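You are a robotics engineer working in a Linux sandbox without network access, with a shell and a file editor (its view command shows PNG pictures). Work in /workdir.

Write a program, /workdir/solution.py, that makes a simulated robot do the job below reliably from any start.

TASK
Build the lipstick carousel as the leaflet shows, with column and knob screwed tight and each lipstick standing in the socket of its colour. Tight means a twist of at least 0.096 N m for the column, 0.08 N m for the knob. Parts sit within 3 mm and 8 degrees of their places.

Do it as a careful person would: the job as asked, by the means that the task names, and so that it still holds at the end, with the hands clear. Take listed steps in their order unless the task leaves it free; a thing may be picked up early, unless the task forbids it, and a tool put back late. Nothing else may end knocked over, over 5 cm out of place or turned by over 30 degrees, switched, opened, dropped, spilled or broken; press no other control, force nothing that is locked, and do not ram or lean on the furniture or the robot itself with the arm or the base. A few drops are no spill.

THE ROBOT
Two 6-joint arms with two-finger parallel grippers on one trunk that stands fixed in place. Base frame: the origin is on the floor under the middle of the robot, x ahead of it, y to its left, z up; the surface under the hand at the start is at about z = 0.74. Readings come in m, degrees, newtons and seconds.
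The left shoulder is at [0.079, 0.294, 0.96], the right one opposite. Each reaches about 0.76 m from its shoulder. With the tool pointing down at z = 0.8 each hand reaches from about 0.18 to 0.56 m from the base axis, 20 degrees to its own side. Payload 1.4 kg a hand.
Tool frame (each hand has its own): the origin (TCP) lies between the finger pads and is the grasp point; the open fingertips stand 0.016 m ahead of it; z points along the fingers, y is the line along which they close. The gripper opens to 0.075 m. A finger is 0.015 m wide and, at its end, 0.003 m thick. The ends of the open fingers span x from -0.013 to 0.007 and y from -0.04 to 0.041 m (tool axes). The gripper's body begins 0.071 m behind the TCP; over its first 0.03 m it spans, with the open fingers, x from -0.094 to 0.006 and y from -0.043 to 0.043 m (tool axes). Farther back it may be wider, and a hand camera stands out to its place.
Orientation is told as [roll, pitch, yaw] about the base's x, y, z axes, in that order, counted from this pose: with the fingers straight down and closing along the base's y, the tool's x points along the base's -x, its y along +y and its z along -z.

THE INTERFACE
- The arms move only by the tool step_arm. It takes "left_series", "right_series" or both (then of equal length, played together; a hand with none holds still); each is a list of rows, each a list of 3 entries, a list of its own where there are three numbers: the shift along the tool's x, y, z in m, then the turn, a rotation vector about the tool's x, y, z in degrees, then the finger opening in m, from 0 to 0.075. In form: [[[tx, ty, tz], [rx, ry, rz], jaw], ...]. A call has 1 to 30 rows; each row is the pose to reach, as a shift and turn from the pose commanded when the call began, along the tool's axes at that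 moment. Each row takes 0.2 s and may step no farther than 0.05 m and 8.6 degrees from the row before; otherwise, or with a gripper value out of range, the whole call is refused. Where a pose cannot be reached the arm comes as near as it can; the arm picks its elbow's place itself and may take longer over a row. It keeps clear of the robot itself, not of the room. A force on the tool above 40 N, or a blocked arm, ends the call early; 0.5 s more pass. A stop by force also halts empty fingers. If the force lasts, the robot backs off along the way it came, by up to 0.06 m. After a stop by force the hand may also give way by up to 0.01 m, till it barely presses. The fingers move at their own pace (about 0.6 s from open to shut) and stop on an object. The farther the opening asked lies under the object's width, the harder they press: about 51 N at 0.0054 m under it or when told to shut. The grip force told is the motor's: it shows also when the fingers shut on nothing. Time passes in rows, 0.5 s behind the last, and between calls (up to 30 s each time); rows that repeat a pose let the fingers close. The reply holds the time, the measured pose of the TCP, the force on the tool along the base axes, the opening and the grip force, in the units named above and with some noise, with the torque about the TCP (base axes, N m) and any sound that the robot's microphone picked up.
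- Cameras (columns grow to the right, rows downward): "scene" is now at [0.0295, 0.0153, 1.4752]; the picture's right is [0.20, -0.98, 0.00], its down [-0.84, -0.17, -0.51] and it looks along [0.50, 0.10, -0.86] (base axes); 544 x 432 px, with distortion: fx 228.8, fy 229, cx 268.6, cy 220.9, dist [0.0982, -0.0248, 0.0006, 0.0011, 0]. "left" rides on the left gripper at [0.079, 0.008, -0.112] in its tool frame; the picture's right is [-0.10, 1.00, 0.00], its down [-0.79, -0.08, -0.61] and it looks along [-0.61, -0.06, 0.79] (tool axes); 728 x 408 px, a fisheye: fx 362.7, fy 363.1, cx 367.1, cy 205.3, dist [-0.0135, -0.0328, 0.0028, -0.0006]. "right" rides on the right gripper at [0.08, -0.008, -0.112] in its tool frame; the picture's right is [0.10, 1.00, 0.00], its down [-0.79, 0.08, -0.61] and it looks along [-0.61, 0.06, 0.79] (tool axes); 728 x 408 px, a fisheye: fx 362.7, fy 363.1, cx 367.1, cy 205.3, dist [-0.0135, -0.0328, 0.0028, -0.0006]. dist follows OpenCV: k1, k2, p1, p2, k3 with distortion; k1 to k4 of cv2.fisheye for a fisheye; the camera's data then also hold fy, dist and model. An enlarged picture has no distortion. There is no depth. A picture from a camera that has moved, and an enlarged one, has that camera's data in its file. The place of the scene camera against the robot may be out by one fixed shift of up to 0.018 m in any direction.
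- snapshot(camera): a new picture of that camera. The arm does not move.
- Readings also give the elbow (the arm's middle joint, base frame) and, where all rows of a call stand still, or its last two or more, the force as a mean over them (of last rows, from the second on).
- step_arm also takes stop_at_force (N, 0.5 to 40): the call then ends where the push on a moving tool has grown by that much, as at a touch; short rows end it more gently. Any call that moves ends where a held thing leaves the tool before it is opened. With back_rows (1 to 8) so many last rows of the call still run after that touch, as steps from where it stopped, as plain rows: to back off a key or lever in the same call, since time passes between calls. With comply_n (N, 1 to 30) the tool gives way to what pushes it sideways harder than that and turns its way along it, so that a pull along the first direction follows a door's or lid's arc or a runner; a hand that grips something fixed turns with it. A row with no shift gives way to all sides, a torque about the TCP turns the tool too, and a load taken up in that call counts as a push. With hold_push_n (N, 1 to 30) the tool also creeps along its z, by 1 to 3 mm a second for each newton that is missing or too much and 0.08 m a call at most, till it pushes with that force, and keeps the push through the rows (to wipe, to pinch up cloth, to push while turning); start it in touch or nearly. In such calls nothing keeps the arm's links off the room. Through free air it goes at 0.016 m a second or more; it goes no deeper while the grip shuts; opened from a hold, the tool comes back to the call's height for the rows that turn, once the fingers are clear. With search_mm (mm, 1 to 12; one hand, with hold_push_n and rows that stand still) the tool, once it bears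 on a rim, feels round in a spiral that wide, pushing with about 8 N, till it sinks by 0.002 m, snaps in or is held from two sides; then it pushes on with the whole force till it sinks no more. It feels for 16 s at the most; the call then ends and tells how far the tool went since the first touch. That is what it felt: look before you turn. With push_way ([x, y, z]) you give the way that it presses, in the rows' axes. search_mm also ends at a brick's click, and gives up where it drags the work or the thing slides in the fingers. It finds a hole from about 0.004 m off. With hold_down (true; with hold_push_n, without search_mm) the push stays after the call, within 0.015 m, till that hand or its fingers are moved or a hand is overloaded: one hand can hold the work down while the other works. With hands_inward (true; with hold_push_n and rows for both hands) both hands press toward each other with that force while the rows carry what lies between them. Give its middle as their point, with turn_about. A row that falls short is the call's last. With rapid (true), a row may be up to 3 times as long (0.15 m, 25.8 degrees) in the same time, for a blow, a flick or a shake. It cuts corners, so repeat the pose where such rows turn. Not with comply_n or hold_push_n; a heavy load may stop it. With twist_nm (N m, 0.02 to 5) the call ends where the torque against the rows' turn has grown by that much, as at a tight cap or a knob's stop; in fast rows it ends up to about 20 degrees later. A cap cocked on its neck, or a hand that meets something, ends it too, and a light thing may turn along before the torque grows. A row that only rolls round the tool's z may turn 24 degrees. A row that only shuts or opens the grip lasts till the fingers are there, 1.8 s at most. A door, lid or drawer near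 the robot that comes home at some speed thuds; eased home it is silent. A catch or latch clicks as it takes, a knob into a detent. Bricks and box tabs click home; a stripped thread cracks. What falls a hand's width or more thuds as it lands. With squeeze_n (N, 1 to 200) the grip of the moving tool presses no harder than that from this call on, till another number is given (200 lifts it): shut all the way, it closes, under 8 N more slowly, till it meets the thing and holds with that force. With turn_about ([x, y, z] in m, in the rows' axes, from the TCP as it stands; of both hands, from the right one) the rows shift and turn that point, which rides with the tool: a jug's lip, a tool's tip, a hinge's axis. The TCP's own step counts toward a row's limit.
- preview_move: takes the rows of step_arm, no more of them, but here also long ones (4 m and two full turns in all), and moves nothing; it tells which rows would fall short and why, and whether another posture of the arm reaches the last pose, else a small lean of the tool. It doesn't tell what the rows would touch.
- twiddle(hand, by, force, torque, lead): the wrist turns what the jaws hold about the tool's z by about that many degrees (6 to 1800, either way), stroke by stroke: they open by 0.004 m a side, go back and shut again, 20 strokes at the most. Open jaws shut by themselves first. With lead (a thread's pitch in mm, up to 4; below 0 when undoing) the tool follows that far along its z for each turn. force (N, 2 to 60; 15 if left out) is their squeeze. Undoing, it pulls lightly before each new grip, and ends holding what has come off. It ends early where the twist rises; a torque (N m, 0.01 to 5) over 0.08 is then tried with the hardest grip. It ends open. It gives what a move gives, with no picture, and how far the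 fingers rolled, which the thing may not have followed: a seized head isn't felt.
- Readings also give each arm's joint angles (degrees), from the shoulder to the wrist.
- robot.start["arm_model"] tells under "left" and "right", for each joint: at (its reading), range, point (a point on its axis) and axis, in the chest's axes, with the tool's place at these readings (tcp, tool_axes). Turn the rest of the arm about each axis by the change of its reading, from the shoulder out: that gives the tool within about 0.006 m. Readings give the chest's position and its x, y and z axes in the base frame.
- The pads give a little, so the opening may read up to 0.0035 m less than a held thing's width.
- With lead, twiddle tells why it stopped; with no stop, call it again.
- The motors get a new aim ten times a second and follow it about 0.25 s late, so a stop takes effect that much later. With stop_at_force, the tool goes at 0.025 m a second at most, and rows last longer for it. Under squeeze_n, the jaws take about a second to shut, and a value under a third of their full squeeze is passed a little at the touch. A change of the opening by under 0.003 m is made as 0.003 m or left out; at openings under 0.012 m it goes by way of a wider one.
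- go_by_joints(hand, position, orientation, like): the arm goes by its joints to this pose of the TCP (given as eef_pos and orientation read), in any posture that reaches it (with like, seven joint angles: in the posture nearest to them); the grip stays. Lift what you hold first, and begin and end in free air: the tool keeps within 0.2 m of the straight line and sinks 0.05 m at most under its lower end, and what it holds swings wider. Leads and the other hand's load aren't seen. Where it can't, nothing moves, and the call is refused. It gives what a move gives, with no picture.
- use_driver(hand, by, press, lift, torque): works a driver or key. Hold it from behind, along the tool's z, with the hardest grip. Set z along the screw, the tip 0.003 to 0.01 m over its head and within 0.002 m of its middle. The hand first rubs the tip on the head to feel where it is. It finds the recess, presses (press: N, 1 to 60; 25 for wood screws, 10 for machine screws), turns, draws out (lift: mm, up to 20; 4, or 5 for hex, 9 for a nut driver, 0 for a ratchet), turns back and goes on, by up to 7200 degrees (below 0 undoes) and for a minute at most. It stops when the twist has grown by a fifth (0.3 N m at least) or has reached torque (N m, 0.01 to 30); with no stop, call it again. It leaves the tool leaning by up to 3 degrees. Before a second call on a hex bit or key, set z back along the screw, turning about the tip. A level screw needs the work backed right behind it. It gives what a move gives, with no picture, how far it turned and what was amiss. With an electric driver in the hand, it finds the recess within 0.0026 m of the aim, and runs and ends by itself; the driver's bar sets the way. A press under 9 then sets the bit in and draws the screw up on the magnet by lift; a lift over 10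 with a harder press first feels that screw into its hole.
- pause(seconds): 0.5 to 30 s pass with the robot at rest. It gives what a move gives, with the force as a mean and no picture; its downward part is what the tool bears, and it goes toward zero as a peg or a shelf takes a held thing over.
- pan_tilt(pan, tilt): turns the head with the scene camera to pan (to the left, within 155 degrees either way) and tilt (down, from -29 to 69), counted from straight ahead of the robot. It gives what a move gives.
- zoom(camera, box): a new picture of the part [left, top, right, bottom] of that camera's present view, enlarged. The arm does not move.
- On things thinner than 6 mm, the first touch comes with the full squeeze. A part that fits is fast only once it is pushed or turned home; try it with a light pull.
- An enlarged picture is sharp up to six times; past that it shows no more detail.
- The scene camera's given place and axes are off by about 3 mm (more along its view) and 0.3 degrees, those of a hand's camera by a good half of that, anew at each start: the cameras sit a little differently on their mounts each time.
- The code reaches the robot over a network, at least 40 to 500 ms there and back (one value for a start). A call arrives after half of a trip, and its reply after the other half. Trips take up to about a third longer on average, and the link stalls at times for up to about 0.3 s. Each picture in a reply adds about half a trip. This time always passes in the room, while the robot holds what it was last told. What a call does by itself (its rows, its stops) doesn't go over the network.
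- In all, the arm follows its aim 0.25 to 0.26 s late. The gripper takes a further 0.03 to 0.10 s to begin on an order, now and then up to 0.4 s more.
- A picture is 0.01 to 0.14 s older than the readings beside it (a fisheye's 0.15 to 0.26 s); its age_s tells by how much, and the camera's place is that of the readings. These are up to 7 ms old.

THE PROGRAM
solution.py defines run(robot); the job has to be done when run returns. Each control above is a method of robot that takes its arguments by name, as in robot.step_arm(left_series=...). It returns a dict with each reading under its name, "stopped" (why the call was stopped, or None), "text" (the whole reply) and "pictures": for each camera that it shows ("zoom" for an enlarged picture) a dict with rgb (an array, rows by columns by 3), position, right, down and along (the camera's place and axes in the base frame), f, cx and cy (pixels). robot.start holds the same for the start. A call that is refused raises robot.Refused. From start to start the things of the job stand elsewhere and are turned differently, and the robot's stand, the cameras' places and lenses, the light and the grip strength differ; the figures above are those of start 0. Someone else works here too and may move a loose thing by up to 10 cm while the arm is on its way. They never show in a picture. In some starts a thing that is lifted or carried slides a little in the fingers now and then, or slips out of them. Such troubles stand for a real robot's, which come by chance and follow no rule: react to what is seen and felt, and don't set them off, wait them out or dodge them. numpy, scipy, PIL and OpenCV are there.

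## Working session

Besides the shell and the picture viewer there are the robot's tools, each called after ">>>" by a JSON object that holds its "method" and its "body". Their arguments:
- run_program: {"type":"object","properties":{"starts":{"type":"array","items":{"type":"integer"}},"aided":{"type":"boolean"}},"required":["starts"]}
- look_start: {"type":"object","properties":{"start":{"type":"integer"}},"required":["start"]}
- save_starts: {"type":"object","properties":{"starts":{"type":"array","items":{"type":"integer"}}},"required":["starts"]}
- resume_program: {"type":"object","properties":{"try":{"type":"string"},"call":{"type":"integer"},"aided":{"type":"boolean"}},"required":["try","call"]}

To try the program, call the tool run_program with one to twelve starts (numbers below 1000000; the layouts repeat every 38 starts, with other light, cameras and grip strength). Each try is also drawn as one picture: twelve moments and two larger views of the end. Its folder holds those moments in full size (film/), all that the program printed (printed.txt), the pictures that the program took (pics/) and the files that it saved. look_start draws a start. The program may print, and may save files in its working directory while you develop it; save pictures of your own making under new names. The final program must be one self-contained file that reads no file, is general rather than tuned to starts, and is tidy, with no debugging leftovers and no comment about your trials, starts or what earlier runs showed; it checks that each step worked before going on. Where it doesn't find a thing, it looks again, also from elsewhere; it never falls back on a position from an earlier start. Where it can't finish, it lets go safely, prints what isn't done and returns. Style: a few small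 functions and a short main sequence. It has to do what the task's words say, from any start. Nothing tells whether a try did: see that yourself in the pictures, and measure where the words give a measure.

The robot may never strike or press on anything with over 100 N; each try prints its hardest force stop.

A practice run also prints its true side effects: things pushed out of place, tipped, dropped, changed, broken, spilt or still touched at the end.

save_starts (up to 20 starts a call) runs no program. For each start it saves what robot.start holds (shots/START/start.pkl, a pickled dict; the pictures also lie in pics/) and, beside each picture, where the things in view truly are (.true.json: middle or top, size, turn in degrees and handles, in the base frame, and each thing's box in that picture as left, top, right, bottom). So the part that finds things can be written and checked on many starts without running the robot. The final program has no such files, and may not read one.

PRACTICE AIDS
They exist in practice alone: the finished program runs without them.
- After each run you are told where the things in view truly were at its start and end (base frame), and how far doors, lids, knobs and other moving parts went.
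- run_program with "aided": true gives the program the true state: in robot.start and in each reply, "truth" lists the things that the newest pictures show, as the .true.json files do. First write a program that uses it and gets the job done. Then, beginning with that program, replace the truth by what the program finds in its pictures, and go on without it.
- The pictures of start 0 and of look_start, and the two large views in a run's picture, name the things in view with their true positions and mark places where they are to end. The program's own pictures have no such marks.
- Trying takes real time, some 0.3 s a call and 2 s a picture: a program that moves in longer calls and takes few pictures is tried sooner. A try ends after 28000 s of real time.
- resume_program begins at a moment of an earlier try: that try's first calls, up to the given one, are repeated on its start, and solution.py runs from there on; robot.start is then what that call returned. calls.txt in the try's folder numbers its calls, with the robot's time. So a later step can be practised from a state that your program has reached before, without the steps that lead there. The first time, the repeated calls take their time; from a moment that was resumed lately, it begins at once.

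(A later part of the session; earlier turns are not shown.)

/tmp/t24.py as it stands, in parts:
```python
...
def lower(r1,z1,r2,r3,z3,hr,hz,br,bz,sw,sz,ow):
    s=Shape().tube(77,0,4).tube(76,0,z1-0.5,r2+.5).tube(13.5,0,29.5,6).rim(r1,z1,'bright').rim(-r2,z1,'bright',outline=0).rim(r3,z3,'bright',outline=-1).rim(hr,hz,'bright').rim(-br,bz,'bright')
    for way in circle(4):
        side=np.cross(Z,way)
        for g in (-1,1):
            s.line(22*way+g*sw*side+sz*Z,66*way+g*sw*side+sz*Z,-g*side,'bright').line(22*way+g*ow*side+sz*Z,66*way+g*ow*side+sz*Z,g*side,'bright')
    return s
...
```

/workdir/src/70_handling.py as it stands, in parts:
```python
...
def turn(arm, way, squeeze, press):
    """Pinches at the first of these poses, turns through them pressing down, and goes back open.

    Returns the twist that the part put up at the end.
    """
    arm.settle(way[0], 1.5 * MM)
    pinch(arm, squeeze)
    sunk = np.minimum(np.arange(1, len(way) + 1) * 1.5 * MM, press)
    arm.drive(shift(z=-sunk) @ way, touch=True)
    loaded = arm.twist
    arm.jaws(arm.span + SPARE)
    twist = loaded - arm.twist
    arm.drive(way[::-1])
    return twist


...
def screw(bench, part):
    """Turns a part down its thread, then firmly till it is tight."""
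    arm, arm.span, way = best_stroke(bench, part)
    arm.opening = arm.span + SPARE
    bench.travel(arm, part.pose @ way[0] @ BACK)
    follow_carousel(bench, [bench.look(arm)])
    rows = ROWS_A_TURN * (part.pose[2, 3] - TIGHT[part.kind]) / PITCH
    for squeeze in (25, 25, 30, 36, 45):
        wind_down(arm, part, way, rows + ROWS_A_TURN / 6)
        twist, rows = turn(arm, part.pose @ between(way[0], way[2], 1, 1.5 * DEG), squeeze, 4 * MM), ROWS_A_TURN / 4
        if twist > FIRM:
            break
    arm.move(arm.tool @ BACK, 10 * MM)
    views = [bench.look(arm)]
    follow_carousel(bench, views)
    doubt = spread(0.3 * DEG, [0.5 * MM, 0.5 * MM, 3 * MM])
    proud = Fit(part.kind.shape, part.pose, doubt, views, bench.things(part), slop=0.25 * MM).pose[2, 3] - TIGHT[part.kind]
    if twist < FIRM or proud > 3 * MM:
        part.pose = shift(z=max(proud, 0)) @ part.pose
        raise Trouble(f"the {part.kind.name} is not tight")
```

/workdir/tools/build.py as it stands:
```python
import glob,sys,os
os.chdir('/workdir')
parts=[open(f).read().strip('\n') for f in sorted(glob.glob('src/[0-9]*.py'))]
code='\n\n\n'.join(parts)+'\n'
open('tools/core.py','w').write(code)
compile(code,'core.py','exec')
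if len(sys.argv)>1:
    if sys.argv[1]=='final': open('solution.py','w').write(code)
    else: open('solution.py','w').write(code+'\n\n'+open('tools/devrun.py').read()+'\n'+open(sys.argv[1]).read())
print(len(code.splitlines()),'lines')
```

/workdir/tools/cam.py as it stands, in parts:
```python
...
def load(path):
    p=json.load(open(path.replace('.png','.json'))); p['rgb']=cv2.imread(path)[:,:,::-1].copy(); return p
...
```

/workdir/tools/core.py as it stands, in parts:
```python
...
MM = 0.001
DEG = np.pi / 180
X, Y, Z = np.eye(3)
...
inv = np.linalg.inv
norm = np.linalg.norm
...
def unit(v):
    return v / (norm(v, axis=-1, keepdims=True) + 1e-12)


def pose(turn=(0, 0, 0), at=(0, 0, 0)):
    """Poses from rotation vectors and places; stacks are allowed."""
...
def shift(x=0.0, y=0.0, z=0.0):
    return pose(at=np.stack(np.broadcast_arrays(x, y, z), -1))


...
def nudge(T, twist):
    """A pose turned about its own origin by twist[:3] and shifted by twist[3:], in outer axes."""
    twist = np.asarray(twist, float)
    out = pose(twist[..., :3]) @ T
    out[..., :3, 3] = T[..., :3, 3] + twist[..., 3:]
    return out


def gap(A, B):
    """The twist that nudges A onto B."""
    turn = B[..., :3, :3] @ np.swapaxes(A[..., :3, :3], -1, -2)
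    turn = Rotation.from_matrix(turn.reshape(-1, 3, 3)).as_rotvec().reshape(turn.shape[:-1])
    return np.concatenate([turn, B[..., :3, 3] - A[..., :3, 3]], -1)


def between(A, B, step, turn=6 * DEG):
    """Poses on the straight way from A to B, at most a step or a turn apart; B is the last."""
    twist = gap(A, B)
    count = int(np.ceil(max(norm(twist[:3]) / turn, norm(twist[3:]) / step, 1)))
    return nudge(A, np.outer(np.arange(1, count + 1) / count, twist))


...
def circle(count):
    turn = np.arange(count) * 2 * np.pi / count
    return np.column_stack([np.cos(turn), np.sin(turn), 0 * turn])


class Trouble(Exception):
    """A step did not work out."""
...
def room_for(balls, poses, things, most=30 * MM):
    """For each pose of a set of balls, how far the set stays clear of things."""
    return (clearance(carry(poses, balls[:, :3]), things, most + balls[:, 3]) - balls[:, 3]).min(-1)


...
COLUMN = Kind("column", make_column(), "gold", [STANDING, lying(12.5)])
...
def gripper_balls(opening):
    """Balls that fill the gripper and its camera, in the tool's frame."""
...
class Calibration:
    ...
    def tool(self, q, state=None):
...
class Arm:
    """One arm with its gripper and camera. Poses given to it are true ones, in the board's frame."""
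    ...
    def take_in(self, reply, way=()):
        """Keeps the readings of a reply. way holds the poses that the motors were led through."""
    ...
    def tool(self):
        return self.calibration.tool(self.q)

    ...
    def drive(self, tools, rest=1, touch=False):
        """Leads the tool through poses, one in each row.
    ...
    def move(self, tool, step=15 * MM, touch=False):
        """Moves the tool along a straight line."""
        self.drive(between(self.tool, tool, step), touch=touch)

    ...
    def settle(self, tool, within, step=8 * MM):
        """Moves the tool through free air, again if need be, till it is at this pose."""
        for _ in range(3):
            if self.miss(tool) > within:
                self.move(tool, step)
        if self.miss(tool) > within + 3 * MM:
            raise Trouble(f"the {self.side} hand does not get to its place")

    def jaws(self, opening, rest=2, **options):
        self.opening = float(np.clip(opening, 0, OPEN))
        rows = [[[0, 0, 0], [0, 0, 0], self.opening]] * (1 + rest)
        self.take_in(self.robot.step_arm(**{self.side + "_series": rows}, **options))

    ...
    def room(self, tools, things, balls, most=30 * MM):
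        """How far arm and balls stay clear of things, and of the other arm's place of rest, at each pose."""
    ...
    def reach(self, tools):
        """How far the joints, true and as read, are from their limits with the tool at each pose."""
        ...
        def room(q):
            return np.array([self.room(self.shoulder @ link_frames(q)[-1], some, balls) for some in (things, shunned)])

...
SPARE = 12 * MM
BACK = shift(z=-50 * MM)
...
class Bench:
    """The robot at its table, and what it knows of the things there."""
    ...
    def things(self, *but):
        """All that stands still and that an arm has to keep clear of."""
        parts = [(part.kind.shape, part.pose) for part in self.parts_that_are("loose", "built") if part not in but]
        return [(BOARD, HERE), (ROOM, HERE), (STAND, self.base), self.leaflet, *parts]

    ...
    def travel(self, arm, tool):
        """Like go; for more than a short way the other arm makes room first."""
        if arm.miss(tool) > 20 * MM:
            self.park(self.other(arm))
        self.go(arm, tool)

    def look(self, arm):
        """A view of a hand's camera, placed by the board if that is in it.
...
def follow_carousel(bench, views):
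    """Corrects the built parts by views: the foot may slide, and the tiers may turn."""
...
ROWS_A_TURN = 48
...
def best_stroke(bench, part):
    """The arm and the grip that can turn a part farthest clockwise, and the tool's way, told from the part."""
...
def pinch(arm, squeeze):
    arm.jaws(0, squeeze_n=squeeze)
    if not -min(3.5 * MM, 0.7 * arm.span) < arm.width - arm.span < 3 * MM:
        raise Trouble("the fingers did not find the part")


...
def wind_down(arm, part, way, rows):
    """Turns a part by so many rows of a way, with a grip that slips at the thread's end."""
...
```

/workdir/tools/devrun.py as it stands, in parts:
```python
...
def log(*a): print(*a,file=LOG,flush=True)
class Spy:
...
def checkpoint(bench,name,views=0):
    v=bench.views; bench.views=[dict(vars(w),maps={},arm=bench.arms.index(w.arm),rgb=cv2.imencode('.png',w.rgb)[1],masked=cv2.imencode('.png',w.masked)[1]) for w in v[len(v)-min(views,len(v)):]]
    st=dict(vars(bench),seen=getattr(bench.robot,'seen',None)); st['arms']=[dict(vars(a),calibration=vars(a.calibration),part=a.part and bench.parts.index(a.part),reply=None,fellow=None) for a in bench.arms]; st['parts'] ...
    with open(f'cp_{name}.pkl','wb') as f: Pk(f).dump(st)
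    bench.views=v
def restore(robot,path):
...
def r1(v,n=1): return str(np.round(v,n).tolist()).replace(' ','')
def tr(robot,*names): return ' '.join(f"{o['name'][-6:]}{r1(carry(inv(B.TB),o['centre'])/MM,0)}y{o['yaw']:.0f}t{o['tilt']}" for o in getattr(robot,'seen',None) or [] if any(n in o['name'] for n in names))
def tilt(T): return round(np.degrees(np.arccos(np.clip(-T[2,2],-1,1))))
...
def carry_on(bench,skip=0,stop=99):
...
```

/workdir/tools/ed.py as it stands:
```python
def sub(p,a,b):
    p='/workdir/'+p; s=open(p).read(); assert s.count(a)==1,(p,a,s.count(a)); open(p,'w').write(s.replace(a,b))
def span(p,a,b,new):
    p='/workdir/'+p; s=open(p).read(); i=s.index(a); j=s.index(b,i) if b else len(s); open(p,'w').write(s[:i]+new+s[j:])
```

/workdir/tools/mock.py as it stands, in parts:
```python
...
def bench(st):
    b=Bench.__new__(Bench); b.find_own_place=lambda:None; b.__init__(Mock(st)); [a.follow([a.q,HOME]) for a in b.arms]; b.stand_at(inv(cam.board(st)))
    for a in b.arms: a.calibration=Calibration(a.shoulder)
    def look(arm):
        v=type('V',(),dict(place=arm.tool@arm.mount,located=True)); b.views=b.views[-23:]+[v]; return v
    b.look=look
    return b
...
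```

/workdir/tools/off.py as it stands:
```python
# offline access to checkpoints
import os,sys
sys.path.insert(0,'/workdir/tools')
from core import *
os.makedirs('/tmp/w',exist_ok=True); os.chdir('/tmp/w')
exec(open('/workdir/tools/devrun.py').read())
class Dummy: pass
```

```bash
cd /workdir; cut -c1-200 runs/033_start7/log.txt | grep -v "let go\|creep"
```

```text
## 0 make_room upper tier call 15 t 36
 found call 55 [('divide', 'l', '[48.0,89.0,30.0]', 0, 1), ('divide', 'l', '[48.0,119.0,30.0]', 0, 1), ('divide', 'l', '[49.0,148.0,30.0]', 0, 1), ('divide', 'l', '[48.0,178.0,30.0]', 0, 1), ('red li'
## 1 build_in bearing ring call 55 t 152
 take bearing ring right call 55 merit -0.8 w 48 at [1.0,0.0,19.0] tilts 3 3 from [-27.0,128.0,0.0] to [0.0,0.0,16.0] 0
   part 58 [0.0,0.0,0.0,0.6,0.3,0.0] 0.97 r ([0.3, -0.5, 0.2], 0.1, 0)
   grip 70 [-0.1,-2.4,-0.0,-0.1,-0.0,-1.0] 0.80/91 lr ([-0.6, -0.4, -0.2], 2.6, 1)
   dabs [5.1] [0.1,-0.3,-0.0]
   part 84 [-0.7,-0.2,-0.0,0.6,0.2,-0.7] 0.47 lr ([0.7, 0.3, -0.8], 0.7, 0)
   part 88 [-0.4,-0.3,-0.0,0.4,0.1,-0.8] 0.52 lrr ([0.5, 0.2, -1.0], 0.5, 0)
## 2 build_in lower tier call 88 t 220
 take lower tier left call 88 merit -1.4 w 28 at [-2.0,-9.0,33.0] tilts 49 49 from [-1.0,343.0,0.0] to [0.0,0.0,24.0] 0
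   TRUTH call 92 lower tier at [11.0,286.0,15.0] t0 off 59
   part 92 [-0.2,0.3,-0.7,13.2,-57.1,-0.9] 0.72 L ([0.6, 0.7, -1.1], 0.4, 0)
 !! take call 92: things have moved
 take lower tier right call 92 merit -0.7 w 28 at [-4.0,-4.0,26.0] tilts 48 49 from [12.0,286.0,-1.0] to [0.0,0.0,24.0] 0
   part 96 [0.0,-0.0,0.3,0.0,-0.3,0.1] 0.64 r ([0.7, 0.4, -0.9], 0.4, 0)
   grip 107 [0.3,-0.6,0.0,0.7,1.3,0.3] 0.75/958 lr ([-0.3, 0.1, -0.4], 0.5, 0)
   dabs [5.9] [0.8,0.0,0.0]
   part 121 [0.0,-0.1,-0.3,-0.9,0.6,0.0] 0.85 lr ([-0.1, -0.1, -0.3], 0.1, 0)
## 3 build_in divider call 121 t 290
 take divider right call 121 merit -0.1 w 3 at [-15.0,0.0,49.0] tilts 13 13 from [48.0,89.0,-0.0] to [45.0,-0.0,29.0] 0
   part 126 [0.0,0.0,-1.1,0.4,-0.6,-0.0] 0.79 r ([0.4, -0.8, -0.4], 0.1, 0)
   grip 136 [0.1,0.5,-0.4,-0.2,-0.1,0.7] 0.85/106 lr ([0.0, -0.7, -0.0], 0.6, 0)
   dabs [6.3] [0.0,0.3,0.0]
   part 153 [-0.0,0.1,0.3,0.2,-0.2,-0.1] 0.79 lr ([-0.5, -0.7, -0.1], 0.1, 0)
 take divider right call 153 merit -0.2 w 3 at [-13.0,0.0,50.0] tilts 23 23 from [48.0,119.0,-0.0] to [-0.0,45.0,29.0] 0
   part 157 [-0.0,0.0,-0.8,0.9,-0.2,0.0] 0.91 r ([0.8, -0.2, -0.5], 0.1, 0)
   grip 168 [-0.5,0.1,-0.0,-0.0,-1.4,1.5] 0.91/143 lr ([0.5, -0.4, 0.2], 1.0, 1)
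   dabs [6.4] [-0.5,0.0,0.0]
   part 185 [-0.1,0.1,0.3,0.2,1.2,-0.3] 0.90 lr ([0.1, -0.5, -0.3], 0.1, 0)
 take divider right call 185 merit -0.5 w 3 at [-19.0,0.0,49.0] tilts 39 39 from [49.0,148.0,-0.0] to [-45.0,-0.0,29.0] 0
   part 189 [0.0,0.0,-1.0,0.4,0.1,-0.0] 0.86 r ([0.9, -0.0, -0.3], 0.0, 0)
   grip 197 [-0.0,-0.6,-0.1,0.9,-0.0,0.8] 0.87/63 r ([1.5, -0.7, -0.2], 0.7, 0)
   dabs [6.1] [0.0,0.3,-0.0]
   part 212 [0.2,0.1,-0.7,0.0,0.1,0.1] 0.92 r ([-0.1, -0.6, 0.1], 0.2, 0)
 take divider right call 212 merit -1.0 w 50 at [-0.0,-4.0,58.0] tilts 29 29 from [48.0,178.0,-0.0] to [-0.0,-45.0,29.0] 0
   part 215 [0.0,-0.0,-0.3,0.0,-0.0,-0.0] 0.92 r ([0.2, 0.0, -0.2], 0.1, 0)
   grip 226 [0.0,0.2,0.2,0.7,0.1,0.8] 0.81/132 lr ([0.2, -0.6, 0.8], 0.5, 0)
   dabs [7.5] [-1.0,-0.0,0.0]
   part 243 [0.1,4.7,-0.6,-1.3,-0.4,-1.2] 0.73 lr ([1.5, -0.4, -1.3], 4.7, 0)
## 4 check divider call 243 t 512
   part 254 [-0.1,-0.2,0.3,0.8,0.1,-0.1] 0.88 rrr ([-0.4, -0.6, -0.1], 0.2, 0)
   part 254 [-0.3,-0.1,-0.4,0.0,1.3,0.1] 0.86 rrr ([0.0, -0.1, 0.1], 0.4, 0)
   part 254 [-0.4,0.8,0.0,-0.8,-0.4,-0.3] 0.85 rrr ([0.6, -0.7, -0.3], 0.9, 0)
   part 254 [-0.4,-0.2,-0.1,0.3,-0.4,0.3] 0.87 rrr ([0.7, -0.6, 0.3], 0.4, 0)
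## 5 build_in column call 254 t 538
 take column right call 254 merit -0.7 w 25 at [-9.0,0.0,43.0] tilts 40 53 from [-79.0,-172.0,15.0] to [1.0,-1.0,60.0] 0
   part 258 [0.2,0.1,0.7,0.2,-0.3,-0.4] 0.68 r ([0.1, -2.0, 0.9], 92.1, 91)
   grip 270 [0.3,-0.1,0.1,0.6,0.7,-0.2] 0.76/108 lr ([0.0, -0.1, -0.8], 0.9, 1)
   dabs [2.0,7.8] [-1.0,-0.4,2.0]
   part 287 [-0.1,-0.0,-0.0,0.0,0.3,-0.9] 0.82 lr ([0.6, 0.1, -0.9], 0.1, 0)
## 6 screw column call 287 t 593
   before column[0.0,0.0,103.0]y-174t0
 stroke right 210.0 deg at [0.0,-0.0,54.0] tilt 10
   twists [0.03, 0.02, 0.0, -0.04, 0.06, 0.04, 0.06] squeeze 25
   twists [0.09, 0.12] squeeze 25
   twists [0.09, 0.11] squeeze 30
   twists [0.13, 0.14] squeeze 36
   twists [0.07, 0.21] squeeze 45
   screwed r tier[1.0,1.0,39.0]y-44t0 r tier[116.0,-317.0,10.0]y-22t10 column[1.0,1.0,99.0]y-175t0 knob[96.0,-57.0,14.0]y135t0 l foot[1.0,1.0,33.0]y-136t0
## 7 build_in upper tier call 369 t 817
 take upper tier right call 369 merit -0.4 w 25 at [-1.0,-2.0,25.0] tilts 1 10 from [113.0,-317.0,-2.0] to [2.0,-1.0,106.0] 0
   part 373 [0.2,-0.4,-0.0,0.6,-0.3,-0.1] 0.85 r ([-0.5, 0.1, -0.2], 9.6, 10)
   carousel True [0.7,-2.0,0.6] 0.66/256 [-0.0,-0.0] l foot[1.0,1.0,33.0]y-136t0
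   grip 383 [-0.1,-0.0,0.1,0.0,0.2,0.3] 0.78/556 lr ([0.0, -0.3, 0.2], 0.4, 0)
   dabs [7.5] [-0.3,-0.0,0.0]
   part 397 [-0.0,-0.3,0.0,0.6,-0.3,-0.8] 0.84 lr ([0.5, -0.3, -1.0], 0.3, 0)
## 8 build_in knob call 397 t 867
 take knob right call 397 merit -0.3 w 27 at [2.0,0.0,23.0] tilts 15 16 from [96.0,-57.0,0.0] to [-0.0,0.0,140.0] 0
   part 401 [-0.0,0.0,-0.1,0.5,-0.4,-0.0] 0.81 r ([0.2, -0.6, -0.3], 0.2, 0)
   grip 413 [-0.0,0.1,0.0,0.5,-0.1,0.7] 0.72/54 lr ([-0.5, -1.1, -1.4], 0.4, 0)
   dabs [1.7,2.8,2.5,2.5,1.4,2.3,1.9,1.0,2.1,1.1] [0.0,0.0,0.0]
   enter False [-0.1,1.4,-0.5,-2.8,3.0,1.0] [-1.0,2.0,7.0]
   carousel True [2.3,-0.3,1.6] 0.70/514 [-0.1,0.9] l foot[0.0,1.0,33.0]y-136t0
   grip 443 [0.1,0.3,-0.0,0.5,-0.2,-0.3] 0.79/52 lr ([0.4, -0.7, -0.6], 0.2, 1)
   dabs [0.6,2.1] [-1.4,1.0,0.6]
   part 458 [1.1,-0.4,0.0,-0.2,0.3,0.2] 0.76 lr ([0.2, -0.5, -0.3], 1.2, 0)
## 9 screw knob call 458 t 976
   before knob[0.0,1.0,154.0]y-2t0
 stroke right 210.0 deg at [0.0,0.0,18.0] tilt 8
   twists [0.03, 0.03, 0.03, 0.03, -0.03, -0.03, 0.01, -0.03, 0.01, 0.02, 0.18, 0.14, 0.14] squeeze 25
   twists [0.11, 0.11] squeeze 25
   twists [0.08, 0.21] squeeze 30
   screwed r tier[1.0,2.0,39.0]y-45t0 r tier[0.0,1.0,118.0]y47t0 column[0.0,1.0,99.0]y-175t0 knob[0.0,1.0,145.0]y-20t0 l foot[0.0,1.0,33.0]y-136t0
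## 10 read_collars () call 545 t 1241
   sockets {'red': 0, 'orange': 1, 'pink': 2, 'purple': 3, 'brown': 4}
## 11 build_in red lipstick call 551 t 1250
 take red lipstick right call 551 merit -0.0 w 19 at [-1.0,0.0,39.0] tilts 10 10 from [-14.0,-191.0,1.0] to [42.0,2.0,111.0] 0
   part 554 [0.0,-0.0,0.0,-0.2,0.4,0.0] 0.88 r ([-0.6, -0.6, 0.6], 0.1, 0)
   grip 564 [-0.5,0.3,-0.0,-0.0,-0.2,0.4] 0.86/73 lr ([-0.3, -0.0, 0.3], 0.5, 0)
   dabs [6.6] [-0.7,-1.7,0.0]
   carousel True [3.1,0.2,-0.1] 0.81/481 [0.7,1.2] l foot[0.0,1.0,33.0]y-136t0
   part 578 [0.1,0.4,-0.0,0.5,0.0,-0.1] 0.85 lr ([0.1, -0.3, -0.1], 0.4, 0)
 take orange lipstick right call 578 merit -1.3 w 19 at [-11.0,0.0,61.0] tilts 11 79 from [-100.0,145.0,-2.0] to [10.0,42.0,111.0] 0
   part 582 [0.0,-0.0,-0.3,-0.8,0.0,0.0] 0.78 r ([-0.7, -0.3, -0.5], 90.1, 90)
   grip 594 [-0.1,0.2,-0.0,-0.7,-0.7,-0.7] 0.71/139 lR ([0.4, -0.9, -0.5], 0.6, 1)
   dabs [8.0] [0.5,0.5,0.0]
   carousel True [2.1,1.2,-0.6] 0.59/339 [1.0,0.8] l foot[0.0,1.0,33.0]y-136t0
   part 609 [0.1,-0.3,-0.0,-0.1,0.1,-0.7] 0.85 lR ([0.3, -0.4, -0.7], 0.3, 0)
 take pink lipstick right call 609 merit -0.0 w 19 at [-2.0,0.0,57.0] tilts 12 12 from [-5.0,-298.0,1.0] to [-36.0,21.0,111.0] 0
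   part 614 [0.0,-0.0,-0.0,0.1,0.1,0.0] 0.82 r ([0.1, -0.2, 1.2], 0.1, 0)
   grip 625 [-0.5,0.7,0.0,-0.8,-0.4,-0.3] 0.81/101 lr ([-0.1, -0.4, 0.7], 1.0, 1)
   dabs [6.3] [-0.4,0.6,0.0]
   part 639 [0.4,0.2,-0.0,0.3,0.2,0.4] 0.85 lr ([0.3, 0.3, 0.4], 0.5, 0)
 take purple lipstick right call 639 merit -0.1 w 19 at [3.0,0.0,42.0] tilts 12 12 from [-42.0,-101.0,0.0] to [-29.0,-28.0,111.0] 0
   part 643 [0.0,0.0,0.0,-0.1,0.6,-0.0] 0.56 r ([0.3, 0.1, 0.4], 0.1, 0)
   grip 654 [0.3,-0.1,-0.0,-0.3,0.9,-0.2] 0.72/92 lr ([1.0, -0.9, -0.2], 0.5, 1)
   dabs [7.1] [-0.3,-0.3,0.0]
   part 668 [0.8,1.0,0.0,-0.6,1.1,0.4] 0.72 lr ([0.2, -0.5, 0.4], 1.3, 0)
 take brown lipstick right call 668 merit -3.0 w 19 at [10.0,0.0,44.0] tilts 24 24 from [-116.0,-186.0,-2.0] to [42.0,-284.0,10.0] 90
   part 672 [0.0,-0.0,-0.2,-0.0,0.1,0.0] 0.89 r ([-0.3, -0.7, 0.1], 90.0, 90)
   grip 681 [-0.6,-0.2,-0.2,-0.3,0.2,-0.5] 0.87/38 r ([-1.1, -0.3, -0.0], 89.8, 90)
   part 688 [0.0,0.0,0.0,0.2,-1.9,0.0] 0.74 r ([0.1, -0.8, 0.0], 90.0, 90)
 take brown lipstick right call 688 merit -0.6 w 19 at [-11.0,0.0,42.0] tilts 36 54 from [42.0,-286.0,10.0] to [20.0,-37.0,111.0] 0
   part 692 [0.0,0.0,-0.2,0.3,0.0,0.0] 0.87 r ([0.4, -0.8, 0.0], 90.0, 90)
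   grip 704 [-0.4,0.6,-0.0,-0.5,-0.7,1.0] 0.78/95 lR ([0.1, -0.3, -0.6], 1.1, 0)
   dabs [8.0] [-0.8,0.7,-0.0]
   carousel True [1.4,-0.0,0.1] 0.55/282 [0.3,1.4] l foot[0.0,1.0,33.0]y-136t0
   part 718 [0.4,0.2,0.0,0.7,-0.1,-0.3] 0.84 lR ([-0.8, 0.2, -0.3], 0.4, 0)
## 12 check red lipstick call 718 t 1576
   part 729 [0.0,-0.0,0.0,0.7,-0.4,-0.2] 0.92 lrr ([-0.4, -1.0, -0.2], 0.0, 0)
   part 729 [0.4,-0.1,-0.0,-0.3,0.0,-0.5] 0.91 lrr ([-0.3, -0.5, -0.5], 0.5, 0)
   part 729 [0.0,-0.5,0.0,0.5,-0.4,0.1] 0.71 lrr ([-0.7, 0.0, 0.1], 0.5, 0)
   part 729 [0.2,-0.0,0.0,0.5,-0.1,-0.1] 0.89 lrr ([-0.3, -0.2, -0.1], 0.2, 0)
   part 729 [0.2,0.4,-0.0,0.2,-0.4,0.1] 0.84 lrr ([-0.9, -0.3, 0.1], 0.4, 0)
## DONE 729 1601.8
```

```bash
cd /workdir
cat > tools/x16.py <<'EOF'
def run(robot):
    robot=Spy(robot); bench=restore(robot,'/workdir/runs/033_start7/cp_287.pkl'); global B; B=bench
    part=bench.part(COLUMN)
    arm, arm.span, way = best_stroke(bench, part)
    arm.opening = arm.span + SPARE
    log('stroke',arm.side,len(way),r1(way[0][:3,3]/MM),tilt(way[0]))
    bench.travel(arm, part.pose @ way[0] @ BACK)
    follow_carousel(bench, [bench.look(arm)])
    wind_down(arm,part,way,3.3*ROWS_A_TURN)
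    checkpoint(bench,str(robot.n))
    def see():
        robot.snapshot(camera='scene'); return tr(robot,'foot','column','lower')
    log(see())
    for squeeze,deg,rate,press in [(15,30,1.5,2),(15,30,7.5,2),(25,15,1.5,4),(25,15,1.5,0),(25,30,1.5,4),(25,30,7.5,4),(40,15,1.5,4),(40,15,1.5,0),(40,15,5,4),(40,30,1.5,4),(55,15,1.5,4),(55,15,1.5,0),(55,15,5,8)]:
        w=part.pose@between(way[0],way[int(deg/7.5)],1,rate*DEG)
        arm.settle(w[0],1.5*MM); t0=arm.twist; pinch(arm,squeeze); t1=arm.twist; ff=robot.last[arm.side+'_finger_force']
        sunk=np.minimum(np.arange(1,len(w)+1)*1.5*MM,press*MM)
        arm.drive(shift(z=-sunk)@w,rest=0,touch=True); t2=arm.twist; lag=gap(arm.tool,w[-1])*U; F=robot.last[arm.side+'_force']
        arm.take_in(robot.pause(seconds=0.5)); t3=arm.twist
        arm.take_in(robot.pause(seconds=1.5)); t4=arm.twist
        arm.jaws(arm.span+SPARE); t5=arm.twist; lag2=gap(arm.tool,w[-1])*U; F2=robot.last[arm.side+'_force']
        arm.drive(w[::-1])
        log(squeeze,deg,rate,press,'ff',ff,'tw',[t0,t1,t2,t3,t4,t5],'lag',r1(lag),r1(lag2),F,F2,see(),[l for l in robot.last['text'].split('\n') if 'sound' in l.lower()])
    arm.move(arm.tool @ BACK, 10 * MM)
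EOF
python tools/build.py tools/x16.py
```

```text
2286 lines
```

>>> {"method": "resume_program", "body": {"try": "033_start7", "call": 287, "aided": true}}

```text
start 7: the program ran to its end; ended at 895 s after 143 calls; force stops 0; side effects: none; picture: runs/034_start7/film.png
truly, at the start (base frame, m): bearing ring middle [0.51, -0.06, 0.756], turned 95.0 degrees; lower tier middle [0.681, 0.074, 0.767], turned -24.0 degrees; divider middle [0.598, -0.078, 0.782], turned -45.0 degrees; divider middle [0.577, -0.099, 0.782], turned -45.0 degrees; divider middle [0.556, -0.12, 0.782], turned -45.0 degrees; divider middle [0.535, -0.141, 0.782], turned -45.0 degrees; upper tier middle [0.296, -0.476, 0.762], turned -22.0 degrees; lipstick middle [0.293, -0.295, 0.788], turned -118.0 degrees; lipstick middle [0.444, 0.029, 0.75], turned 45.0 degrees; lipstick middle [0.224, -0.377, 0.788], turned 153.0 degrees; lipstick middle [0.337, -0.211, 0.788], turned 149.0 degrees; lipstick middle [0.199, -0.194, 0.75], turned -133.0 degrees; column middle [0.271, -0.194, 0.764], turned -9.0 degrees; knob middle [0.466, -0.278, 0.766], turned 135.0 degrees; carousel foot middle [0.438, -0.17, 0.785], turned -135.0 degrees; carousel board middle [0.438, -0.17, 0.752], turned -135.0 degrees
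truly, at the end (base frame, m): bearing ring middle [0.439, -0.17, 0.772], turned -79.0 degrees; lower tier middle [0.439, -0.17, 0.791], turned -46.0 degrees; divider middle [0.403, -0.201, 0.811], turned -136.0 degrees; divider middle [0.407, -0.138, 0.811], turned -47.0 degrees; divider middle [0.47, -0.137, 0.811], turned 44.0 degrees; divider middle [0.47, -0.203, 0.811], turned -46.0 degrees; upper tier middle [0.296, -0.476, 0.762], turned -22.0 degrees; lipstick middle [0.294, -0.295, 0.788], turned -118.0 degrees; lipstick middle [0.444, 0.029, 0.75], turned 45.0 degrees; lipstick middle [0.224, -0.377, 0.788], turned 153.0 degrees; lipstick middle [0.337, -0.211, 0.788], turned 149.0 degrees; lipstick middle [0.199, -0.194, 0.75], turned -133.0 degrees; column middle [0.439, -0.17, 0.851], turned -176.0 degrees; knob middle [0.466, -0.278, 0.766], turned 135.0 degrees; carousel foot middle [0.439, -0.17, 0.785], turned -137.0 degrees; carousel board middle [0.438, -0.17, 0.752], turned -135.0 degrees
```

```bash
cd /workdir; cat runs/034_start7/log.txt
```

```text
stroke right 28 [0.9,-0.9,50.9] 16
r tier[1.0,0.0,39.0]y-44t0 column[1.0,1.0,99.0]y-174t0 l foot[1.0,1.0,33.0]y-135t0
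15 30 1.5 2 ff 10.6 tw [-0.03, 0.02, 0.11, 0.06, 0.06, 0.02] lag [0.2,0.0,-0.9,0.3,0.3,2.0] [0.3,-0.0,-0.8,0.4,0.4,2.7] [3.7, -0.2, 3.4] [-1.3, -0.1, -0.3] r tier[1.0,0.0,39.0]y-44t0 column[1.0,1.0,99.0]y-174t0 l foot[1.0,1.0,33.0]y-135t0 []
15 30 7.5 2 ff 11.8 tw [0.03, -0.03, 0.13, 0.14, 0.06, 0.05] lag [-0.2,-0.5,-0.3,1.2,-0.7,1.2] [-0.2,-0.5,-0.3,2.0,0.3,1.9] [-3.7, -0.7, -0.5] [2.6, 1.0, 1.0] r tier[1.0,0.0,39.0]y-44t0 column[1.0,1.0,99.0]y-174t0 l foot[1.0,1.0,33.0]y-135t0 []
25 15 1.5 4 ff 20.7 tw [-0.02, 0.02, 0.2, 0.18, 0.2, 0.06] lag [-0.3,0.3,-1.6,-0.1,0.4,1.9] [0.1,-0.1,-0.4,-0.1,1.1,3.3] [2.6, 1.5, 5.3] [-1.6, -1.2, 1.0] r tier[1.0,0.0,39.0]y-44t0 column[1.0,1.0,99.0]y-174t0 l foot[1.0,1.0,33.0]y-136t0 []
25 15 1.5 0 ff 26.7 tw [-0.01, 0.0, 0.3, 0.28, 0.26, 0.07] lag [0.3,0.2,-1.9,-0.8,0.4,0.1] [0.3,0.1,-0.8,-0.5,0.7,0.4] [0.1, -0.4, 0.9] [2.1, 0.1, 0.0] r tier[1.0,0.0,39.0]y-44t0 column[1.0,1.0,99.0]y-174t0 l foot[1.0,1.0,33.0]y-136t0 []
25 30 1.5 4 ff 27.0 tw [-0.01, 0.0, 0.18, 0.2, 0.14, 0.07] lag [-0.2,0.4,-1.4,-0.0,0.0,2.9] [0.0,0.2,-0.7,0.2,0.0,4.1] [1.9, 1.0, 4.9] [-0.3, -0.4, 0.8] r tier[1.0,0.0,39.0]y-45t0 column[1.0,1.0,99.0]y-175t0 l foot[1.0,1.0,33.0]y-136t0 []
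25 30 7.5 4 ff 21.3 tw [-0.03, -0.04, 0.17, 0.2, 0.15, 0.07] lag [-0.1,0.1,-1.0,-0.3,0.6,1.3] [-0.1,0.2,-0.3,-0.1,0.9,2.8] [2.0, -0.5, 6.9] [-0.7, 0.6, 1.1] r tier[1.0,0.0,39.0]y-45t0 column[1.0,1.0,99.0]y-175t0 l foot[1.0,1.0,33.0]y-136t0 []
40 15 1.5 4 ff 32.9 tw [0.01, 0.03, 0.34, 0.35, 0.28, 0.02] lag [0.2,-0.1,-2.2,0.2,-0.3,0.9] [0.2,-0.1,-0.5,0.4,0.7,3.2] [2.3, 0.2, 7.5] [-0.2, 0.5, 0.6] r tier[1.0,0.0,39.0]y-45t0 column[1.0,1.0,99.0]y-175t0 l foot[1.0,1.0,33.0]y-136t0 []
40 15 1.5 0 ff 33.2 tw [-0.01, 0.0, 0.33, 0.25, 0.25, 0.08] lag [-0.2,0.5,-1.6,-0.3,0.1,-0.3] [0.0,0.3,-0.6,-0.2,0.2,-0.5] [5.2, 1.6, 2.0] [-2.2, -0.9, -1.3] r tier[1.0,0.0,39.0]y-45t0 column[1.0,1.0,99.0]y-175t0 l foot[1.0,1.0,33.0]y-136t0 []
40 15 5 4 ff 32.7 tw [0.04, -0.05, 0.3, 0.27, 0.29, 0.04] lag [-0.2,0.2,-1.9,0.0,0.1,1.0] [0.2,-0.0,-0.1,0.3,0.4,4.0] [3.3, 0.9, 9.4] [0.8, 0.5, 1.1] r tier[1.0,0.0,39.0]y-45t0 column[1.0,1.0,99.0]y-175t0 l foot[1.0,1.0,33.0]y-137t0 []
40 30 1.5 4 ff 36.0 tw [-0.04, 0.04, 0.31, 0.2, 0.19, 0.02] lag [-0.1,0.3,-1.1,-0.0,0.1,3.0] [0.2,-0.1,-0.6,0.5,0.3,4.4] [0.3, -0.4, 3.8] [-2.2, -0.4, -0.1] r tier[1.0,1.0,39.0]y-46t0 column[1.0,1.0,99.0]y-176t0 l foot[1.0,1.0,33.0]y-137t0 []
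55 15 1.5 4 ff 55.3 tw [-0.04, 0.0, 0.3, 0.24, 0.22, 0.03] lag [0.0,0.2,-1.9,-0.6,0.3,0.6] [0.6,-0.1,-0.2,-0.2,0.8,3.3] [-2.6, -0.9, 5.1] [-0.5, 0.3, 1.2] r tier[1.0,1.0,39.0]y-46t0 column[1.0,1.0,99.0]y-176t0 l foot[1.0,1.0,33.0]y-137t0 []
55 15 1.5 0 ff 54.8 tw [-0.02, -0.06, 0.24, 0.23, 0.22, 0.04] lag [0.1,0.2,-2.0,0.0,-0.5,-0.3] [0.2,0.1,-0.8,0.6,-0.2,0.8] [1.0, -0.1, 1.7] [1.5, 0.2, 0.2] r tier[1.0,1.0,39.0]y-46t0 column[1.0,1.0,99.0]y-176t0 l foot[1.0,1.0,33.0]y-137t0 []
55 15 5 8 ff 55.3 tw [0.01, -0.01, 0.38, 0.28, 0.25, 0.01] lag [-0.2,0.3,-1.8,-0.5,0.4,0.6] [0.2,-0.0,-0.1,0.0,0.7,3.3] [3.5, 0.1, 9.8] [-1.4, -0.6, 0.3] r tier[1.0,1.0,39.0]y-46t0 column[1.0,1.0,99.0]y-176t0 l foot[1.0,1.0,33.0]y-137t0 []
```

```bash
cd /workdir; export PYTHONPATH=$PYTHONPATH:/workdir/tools OMP_NUM_THREADS=1
cat > /tmp/e.py <<'EOF'
from ed import *
sub('src/70_handling.py','''    arm.drive(shift(z=-sunk) @ way, touch=True)
    loaded''','''    arm.drive(shift(z=-sunk) @ way, rest=0, touch=True)
    loaded''')
sub('src/70_handling.py','(25, 25, 30, 36, 45)','(40, 40, 45, 50, 55)')
EOF
python /tmp/e.py; head -30 runs/033_start7/calls.txt | cut -c1-160; ls runs/033_start7/pics | wc -l
```

```text
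1 4.0 s step_arm
2 7.4 s step_arm
3 13.1 s step_arm
4 14.2 s pause
5 14.3 s snapshot
6 17.9 s step_arm
7 19.0 s pause
8 19.2 s snapshot
9 25.5 s step_arm
10 28.9 s step_arm
11 30.1 s pause
12 30.2 s snapshot
13 35.2 s step_arm
14 36.3 s pause
15 36.5 s snapshot
16 39.9 s step_arm
17 41.0 s pause
18 41.1 s snapshot
19 46.9 s step_arm
20 48.0 s pause
21 48.1 s snapshot
22 53.3 s step_arm
23 54.4 s pause
24 54.5 s snapshot
25 58.1 s step_arm
26 59.2 s pause
27 59.3 s snapshot
28 62.9 s step_arm
29 69.0 s step_arm
30 70.1 s pause
212
```

```bash
cd /workdir; export PYTHONPATH=$PYTHONPATH:/workdir/tools OMP_NUM_THREADS=1
cat >> tools/devrun.py <<'EOF'
def start_number(robot):
    import glob
    for f in glob.glob('/workdir/shots/*/start.pkl'):
        s=pickle.load(open(f,'rb'))
        if norm(np.subtract(s['left_eef_pos'],robot.start['left_eef_pos']))+norm(np.subtract(s['right_eef_pos'],robot.start['right_eef_pos']))<.002: return int(f.split('/')[-2])
def inject(bench,slips=(),slide=0.0,moved=(),seed=0):
    """slips, moved: lists of (word, nth take of such a part)"""
    rng=np.random.default_rng(seed); R=bench.robot; count=collections.Counter(); state={'slip':0,'follow':0}
    tk,fo,pl=take,Arm.follow,Arm.play
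    def take2(b,part,move,*x):
        word=part.kind.name.split()[-1] if 'tier' not in part.kind.name else part.kind.name.split()[0]; count[word]+=1; key=(word,count[word])
        if key in moved:
            for _ in range(200):
                d=rng.uniform(.03,.1)*circle(36)[rng.integers(36)]; T=nudge(move.start,np.r_[0,0,rng.normal(0,.3),d])
                if room_for(part.kind.skin,shift(z=.002)@T,b.things(part))>.0015 and move.arm.reach((T@move.grip['tool']@BACK)[None])>0 and move.arm.room((T@move.grip['tool']@BACK)[None],b.things(part),gripper_balls(.04))>.01:
                    log(' INJECT moved',r1(d/MM,0)); move=move._replace(start=T); break
        tk(b,part,move,*x); a=move.arm
        if key in slips: state['slip']=1
        elif rng.uniform()<slide:
            tw=np.r_[a.tool[:3,1]*rng.choice([-1,1])*rng.uniform(5,11)*DEG,0,0,0]; d=Z-(Z@a.tool[:3,1])*a.tool[:3,1]; tw[3:]=unit(d)*rng.uniform(3,7)*MM
            held=nudge(a.tool,tw)@inv(a.grip); a.grip=inv(held)@a.tool; log(' INJECT slide',r1(tw*U))
    def follow2(a,route):
        state['follow']=1
        try: fo(a,route)
        finally: state['follow']=0
    def play2(a,aims):
        if a.part and state['slip'] and state['follow']:
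            state['slip']=0; pl(a,aims[:rng.integers(1,len(aims)+1)]); log(f' INJECT slip call {R.n} at',r1(a.held[:3,3]/MM,0))
            a.jaws(a.width+8*MM,rest=1); a.jaws(0,rest=1); raise Trouble('injected slip')
        pl(a,aims)
    globals()['take']=take2; Arm.follow=follow2; Arm.play=play2
EOF
cat > tools/xinj.py <<'EOF'
PLAN={4:dict(slips=[('divider',2)],slide=.3),
      5:dict(slips=[('lipstick',2),('upper',1)],moved=[('column',1)]),
      8:dict(slips=[('knob',1),('ring',1)],slide=.3,moved=[('lipstick',3)])}
def run(robot):
    n=start_number(robot); b=Bench(Spy(robot)); log('start',n,PLAN.get(n)); inject(b,seed=n or 0,**PLAN.get(n,{})); carry_on(b)
EOF
python tools/build.py tools/xinj.py; python - <<'EOF'
from off import *
class R: pass
for st in (4,5,8,38,42):
    r=R(); r.start=pickle.load(open(f'/workdir/shots/{st}/start.pkl','rb')); print(st,start_number(r))
EOF
```

```text
2286 lines
4 4
5 5
8 8
38 38
42 42
```

>>> {"method": "run_program", "body": {"starts": [4,5,8], "aided": true}}

```text
start 4: the program ran to its end; ended at 827 s after 368 calls; force stops 0; side effects: none; picture: runs/035_start4/film.png
truly, at the start (base frame, m): bearing ring middle [0.45, 0.18, 0.756], turned 31.0 degrees; lower tier middle [0.45, 0.357, 0.767], turned -171.0 degrees; divider middle [0.528, 0.218, 0.782], turned 0.0 degrees; divider middle [0.528, 0.188, 0.782], turned 0.0 degrees; divider middle [0.528, 0.158, 0.782], turned 0.0 degrees; divider middle [0.528, 0.128, 0.782], turned 0.0 degrees; upper tier middle [0.589, -0.264, 0.763], turned -88.0 degrees; lipstick middle [0.444, -0.062, 0.788], turned 101.0 degrees; lipstick middle [0.322, 0.057, 0.75], turned -96.0 degrees; lipstick middle [0.33, -0.166, 0.776], turned 100.0 degrees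; lipstick middle [0.616, 0.133, 0.759], turned 86.0 degrees; lipstick middle [0.613, -0.025, 0.768], turned 69.0 degrees; column middle [0.443, -0.104, 0.764], turned 19.0 degrees; knob middle [0.578, 0.026, 0.766], turned -140.0 degrees; carousel foot middle [0.48, 0.04, 0.785], turned -90.0 degrees; carousel board middle [0.48, 0.04, 0.752], turned -90.0 degrees
truly, at the end (base frame, m): lower tier middle [0.48, 0.041, 0.791], turned 70.0 degrees; divider middle [0.462, -0.002, 0.811], turned -110.0 degrees; divider middle [0.523, 0.025, 0.811], turned -20.0 degrees; divider middle [0.541, 0.121, 0.765], turned 46.0 degrees; divider middle [0.437, 0.056, 0.811], turned -20.0 degrees; upper tier middle [0.589, -0.264, 0.763], turned -88.0 degrees; lipstick middle [0.444, -0.062, 0.788], turned 101.0 degrees; lipstick middle [0.322, 0.057, 0.75], turned -96.0 degrees; lipstick middle [0.33, -0.166, 0.776], turned 100.0 degrees; lipstick middle [0.316, -0.066, 0.75], turned -60.0 degrees; lipstick middle [0.613, -0.025, 0.767], turned 69.0 degrees; column middle [0.444, -0.103, 0.764], turned 20.0 degrees; knob middle [0.329, 0.222, 0.754], turned 157.0 degrees; carousel foot middle [0.48, 0.04, 0.785], turned -90.0 degrees; carousel board middle [0.48, 0.04, 0.752], turned -90.0 degrees
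trouble 3 the divider is out of reach

start 5: the program ran to its end; ended at 2006 s after 996 calls; force stops 0; side effects: none; picture: runs/035_start5/film.png
truly, at the start (base frame, m): bearing ring middle [0.363, 0.102, 0.756], turned -96.0 degrees; lower tier middle [0.411, 0.305, 0.767], turned 5.0 degrees; divider middle [0.428, 0.168, 0.782], turned 0.0 degrees; divider middle [0.428, 0.138, 0.782], turned 0.0 degrees; divider middle [0.428, 0.108, 0.782], turned 0.0 degrees; divider middle [0.428, 0.078, 0.782], turned 0.0 degrees; upper tier middle [0.34, -0.352, 0.764], turned 146.0 degrees; lipstick middle [0.425, -0.103, 0.788], turned -9.0 degrees; lipstick middle [0.466, -0.08, 0.788], turned -19.0 degrees; lipstick middle [0.516, -0.212, 0.755], turned 48.0 degrees; lipstick middle [0.23, -0.103, 0.75], turned -91.0 degrees; lipstick middle [0.446, -0.17, 0.788], turned -90.0 degrees; column middle [0.274, -0.153, 0.764], turned 78.0 degrees; knob middle [0.318, -0.2, 0.766], turned -90.0 degrees; carousel foot middle [0.38, -0.01, 0.785], turned -90.0 degrees; carousel board middle [0.38, -0.01, 0.752], turned -90.0 degrees
truly, at the end (base frame, m): lower tier middle [0.381, -0.014, 0.791], turned 163.0 degrees; divider middle [0.425, -0.025, 0.811], turned -17.0 degrees; divider middle [0.367, -0.057, 0.811], turned -107.0 degrees; divider middle [0.397, 0.029, 0.811], turned -107.0 degrees; divider middle [0.338, 0.002, 0.811], turned -17.0 degrees; upper tier middle [0.381, -0.014, 0.87], turned -142.0 degrees; lipstick middle [0.355, 0.018, 0.899], turned -139.0 degrees; lipstick middle [0.341, -0.029, 0.899], turned -7.0 degrees; lipstick middle [0.382, -0.057, 0.899], turned 12.0 degrees; lipstick middle [0.421, -0.026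, 0.899], turned 51.0 degrees; lipstick middle [0.404, 0.02, 0.899], turned -25.0 degrees; column middle [0.381, -0.014, 0.851], turned -121.0 degrees; knob middle [0.381, -0.014, 0.897], turned 176.0 degrees; carousel board middle [0.38, -0.01, 0.752], turned -90.0 degrees
done ['divider [44.0,-11.0,59.0] t6', 'divider [16.0,43.0,59.0] t6', 'divider [-43.0,16.0,59.0] t6'] foot [1.0,-4.0]

start 8: the program ran to its end; ended at 3977 s after 1377 calls; force stops 0; side effects: none; picture: runs/035_start8/film.png
truly, at the start (base frame, m): bearing ring middle [0.358, 0.233, 0.756], turned -114.0 degrees; lower tier middle [0.411, 0.403, 0.767], turned -64.0 degrees; divider middle [0.428, 0.268, 0.782], turned 0.0 degrees; divider middle [0.428, 0.238, 0.782], turned 0.0 degrees; divider middle [0.428, 0.208, 0.782], turned 0.0 degrees; divider middle [0.428, 0.178, 0.782], turned 0.0 degrees; upper tier middle [0.374, -0.258, 0.764], turned -161.0 degrees; lipstick middle [0.518, 0.058, 0.75], turned 88.0 degrees; lipstick middle [0.364, 0.001, 0.788], turned -167.0 degrees; lipstick middle [0.256, -0.187, 0.776], turned 115.0 degrees; lipstick middle [0.52, -0.078, 0.75], turned 88.0 degrees; lipstick middle [0.422, -0.074, 0.788], turned 164.0 degrees; column middle [0.469, 0.13, 0.764], turned -43.0 degrees; knob middle [0.348, -0.087, 0.766], turned -100.0 degrees; carousel foot middle [0.38, 0.09, 0.785], turned -90.0 degrees; carousel board middle [0.38, 0.09, 0.752], turned -90.0 degrees
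truly, at the end (base frame, m): bearing ring middle [0.379, 0.09, 0.772], turned -42.0 degrees; lower tier middle [0.381, 0.358, 0.767], turned -64.0 degrees; divider middle [0.428, 0.268, 0.782], turned 0.0 degrees; divider middle [0.428, 0.238, 0.782], turned 0.0 degrees; divider middle [0.428, 0.208, 0.782], turned 0.0 degrees; divider middle [0.428, 0.178, 0.782], turned 0.0 degrees; upper tier middle [0.374, -0.258, 0.764], turned -161.0 degrees; lipstick middle [0.314, 0.291, 0.775], turned 58.0 degrees; lipstick middle [0.229, -0.09, 0.776], turned 100.0 degrees; lipstick middle [0.256, -0.187, 0.776], turned 115.0 degrees; lipstick middle [0.52, -0.078, 0.75], turned 88.0 degrees; lipstick middle [0.422, -0.074, 0.788], turned 164.0 degrees; column middle [0.23, 0.513, 0.752], turned 60.0 degrees; knob middle [0.348, -0.087, 0.766], turned -100.0 degrees; carousel foot middle [0.38, 0.09, 0.785], turned -90.0 degrees; carousel board middle [0.38, 0.09, 0.752], turned -90.0 degrees
trouble 2 the lower tier is not to be found
```

```bash
cd /workdir; cut -c1-210 runs/035_start4/log.txt | grep -v "let go\|creep" | tail -n +1 | awk 'NR<=2 || /INJECT|!!|TRUTH|found|##|no way|aside|hand over|enter|SHORT|grip/'
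```

```text
start 4 {'slips': [('divider', 2)], 'slide': 0.3}
## 0 make_room upper tier call 15 t 43
 found call 91 [('divide', 'l', '[48.0,88.0,30.0]', 0, 1), ('divide', 'l', '[48.0,118.0,30.0]', 0, 1), ('divide', 'l', '[48.0,148.0,30.0]', 0, 1), ('divide', 'l', '[48.0,178.0,30.0]', 0, 1), ('red li', 'l', '[-
   aside knob
   grip 104 [-0.0,0.2,0.0,-0.3,-1.5,2.3] 0.78/58 l ([-0.2, -1.3, -0.8], 0.6, 0)
## 1 build_in bearing ring call 111 t 302
   grip 126 [0.9,-0.3,-0.0,0.5,0.9,-0.9] 0.68/94 rl ([0.8, 1.1, -0.5], 1.5, 1)
   enter False [-0.2,0.3,0.2,-4.2,-0.2,49.1] [-2.0,1.0,2.0]
   grip 154 [0.3,-0.1,-0.0,0.1,0.1,-0.2] 0.69/86 rl ([1.0, 0.7, -1.0], 0.1, 0)
## 2 build_in lower tier call 168 t 413
   grip 182 [0.0,-0.3,-0.1,0.6,-1.4,-0.8] 0.78/814 rl ([-0.2, 0.8, -0.0], 0.4, 0)
## 3 build_in divider call 196 t 469
 INJECT slide [-0.0,-7.3,-0.0,-0.0,-0.0,6.2]
   TRUTH call 209 divider at [-46.0,16.0,84.0] t8 off 7
   grip 211 [2.5,6.6,-0.1,-6.3,2.6,-6.1] 0.85/137 rl ([0.1, 1.2, 0.1], 7.4, 8)
 INJECT slip call 237 at [52.0,31.0,86.0]
 !! put call 239: injected slip
   TRUTH call 245 divider at [63.0,87.0,13.0] t90 off 65
 found call 254 [('divide', 'l', '[63.0,88.0,21.0]', 105, 0)]
   hand over divider
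   no way for divider
 INJECT slide [-0.1,8.3,-0.0,-0.0,0.0,6.6]
   TRUTH call 267 divider at [46.0,-16.0,88.0] t9 off 6
   grip 269 [-2.1,-7.3,-0.3,8.3,-2.6,-4.3] 0.83/126 rl ([0.0, 0.4, -0.1], 7.7, 9)
   hand over divider
   no way for divider
   grip 301 [-0.8,0.3,-0.1,-0.1,-1.0,-0.2] 0.87/107 rl ([0.1, -0.0, 0.9], 0.5, 0)
   enter False [0.1,-10.1,-0.0,4.1,-0.9,9.4] [0.0,-0.0,1.0]
   grip 329 [-0.0,0.3,-0.1,-0.3,-0.1,0.1] 0.85/106 rl ([0.2, 0.5, 1.3], 0.8, 1)
   hand over divider
   no way for divider
   aside purple lipstick
   TRUTH call 359 divider at [61.0,81.0,13.0] t78 off 11
   grip 359 [0.1,0.0,0.1,-0.1,0.2,-0.2] 0.78/67 l ([-0.3, 0.2, -1.1], 90.1, 92)
   hand over divider
   no way for divider
 !! build_in call 366: the divider is out of reach
   hand over divider
   no way for divider
 !! build_in call 366: the divider is out of reach
   hand over divider
   no way for divider
 !! build_in call 366: the divider is out of reach
   hand over divider
   no way for divider
 !! build_in call 366: the divider is out of reach
   hand over divider
   no way for divider
 !! build_in call 366: the divider is out of reach
   hand over divider
   no way for divider
 !! build_in call 366: the divider is out of reach
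   hand over divider
   no way for divider
 !! build_in call 366: the divider is out of reach
   hand over divider
   no way for divider
 !! build_in call 366: the divider is out of reach
   hand over divider
   no way for divider
 !! build_in call 366: the divider is out of reach
   hand over divider
   no way for divider
 !! build_in call 366: the divider is out of reach
   hand over divider
   no way for divider
 !! build_in call 366: the divider is out of reach
   hand over divider
   no way for divider
 !! build_in call 366: the divider is out of reach
   hand over divider
   no way for divider
 !! build_in call 366: the divider is out of reach
   hand over divider
   no way for divider
 !! build_in call 366: the divider is out of reach
   hand over divider
   no way for divider
 !! build_in call 366: the divider is out of reach
```

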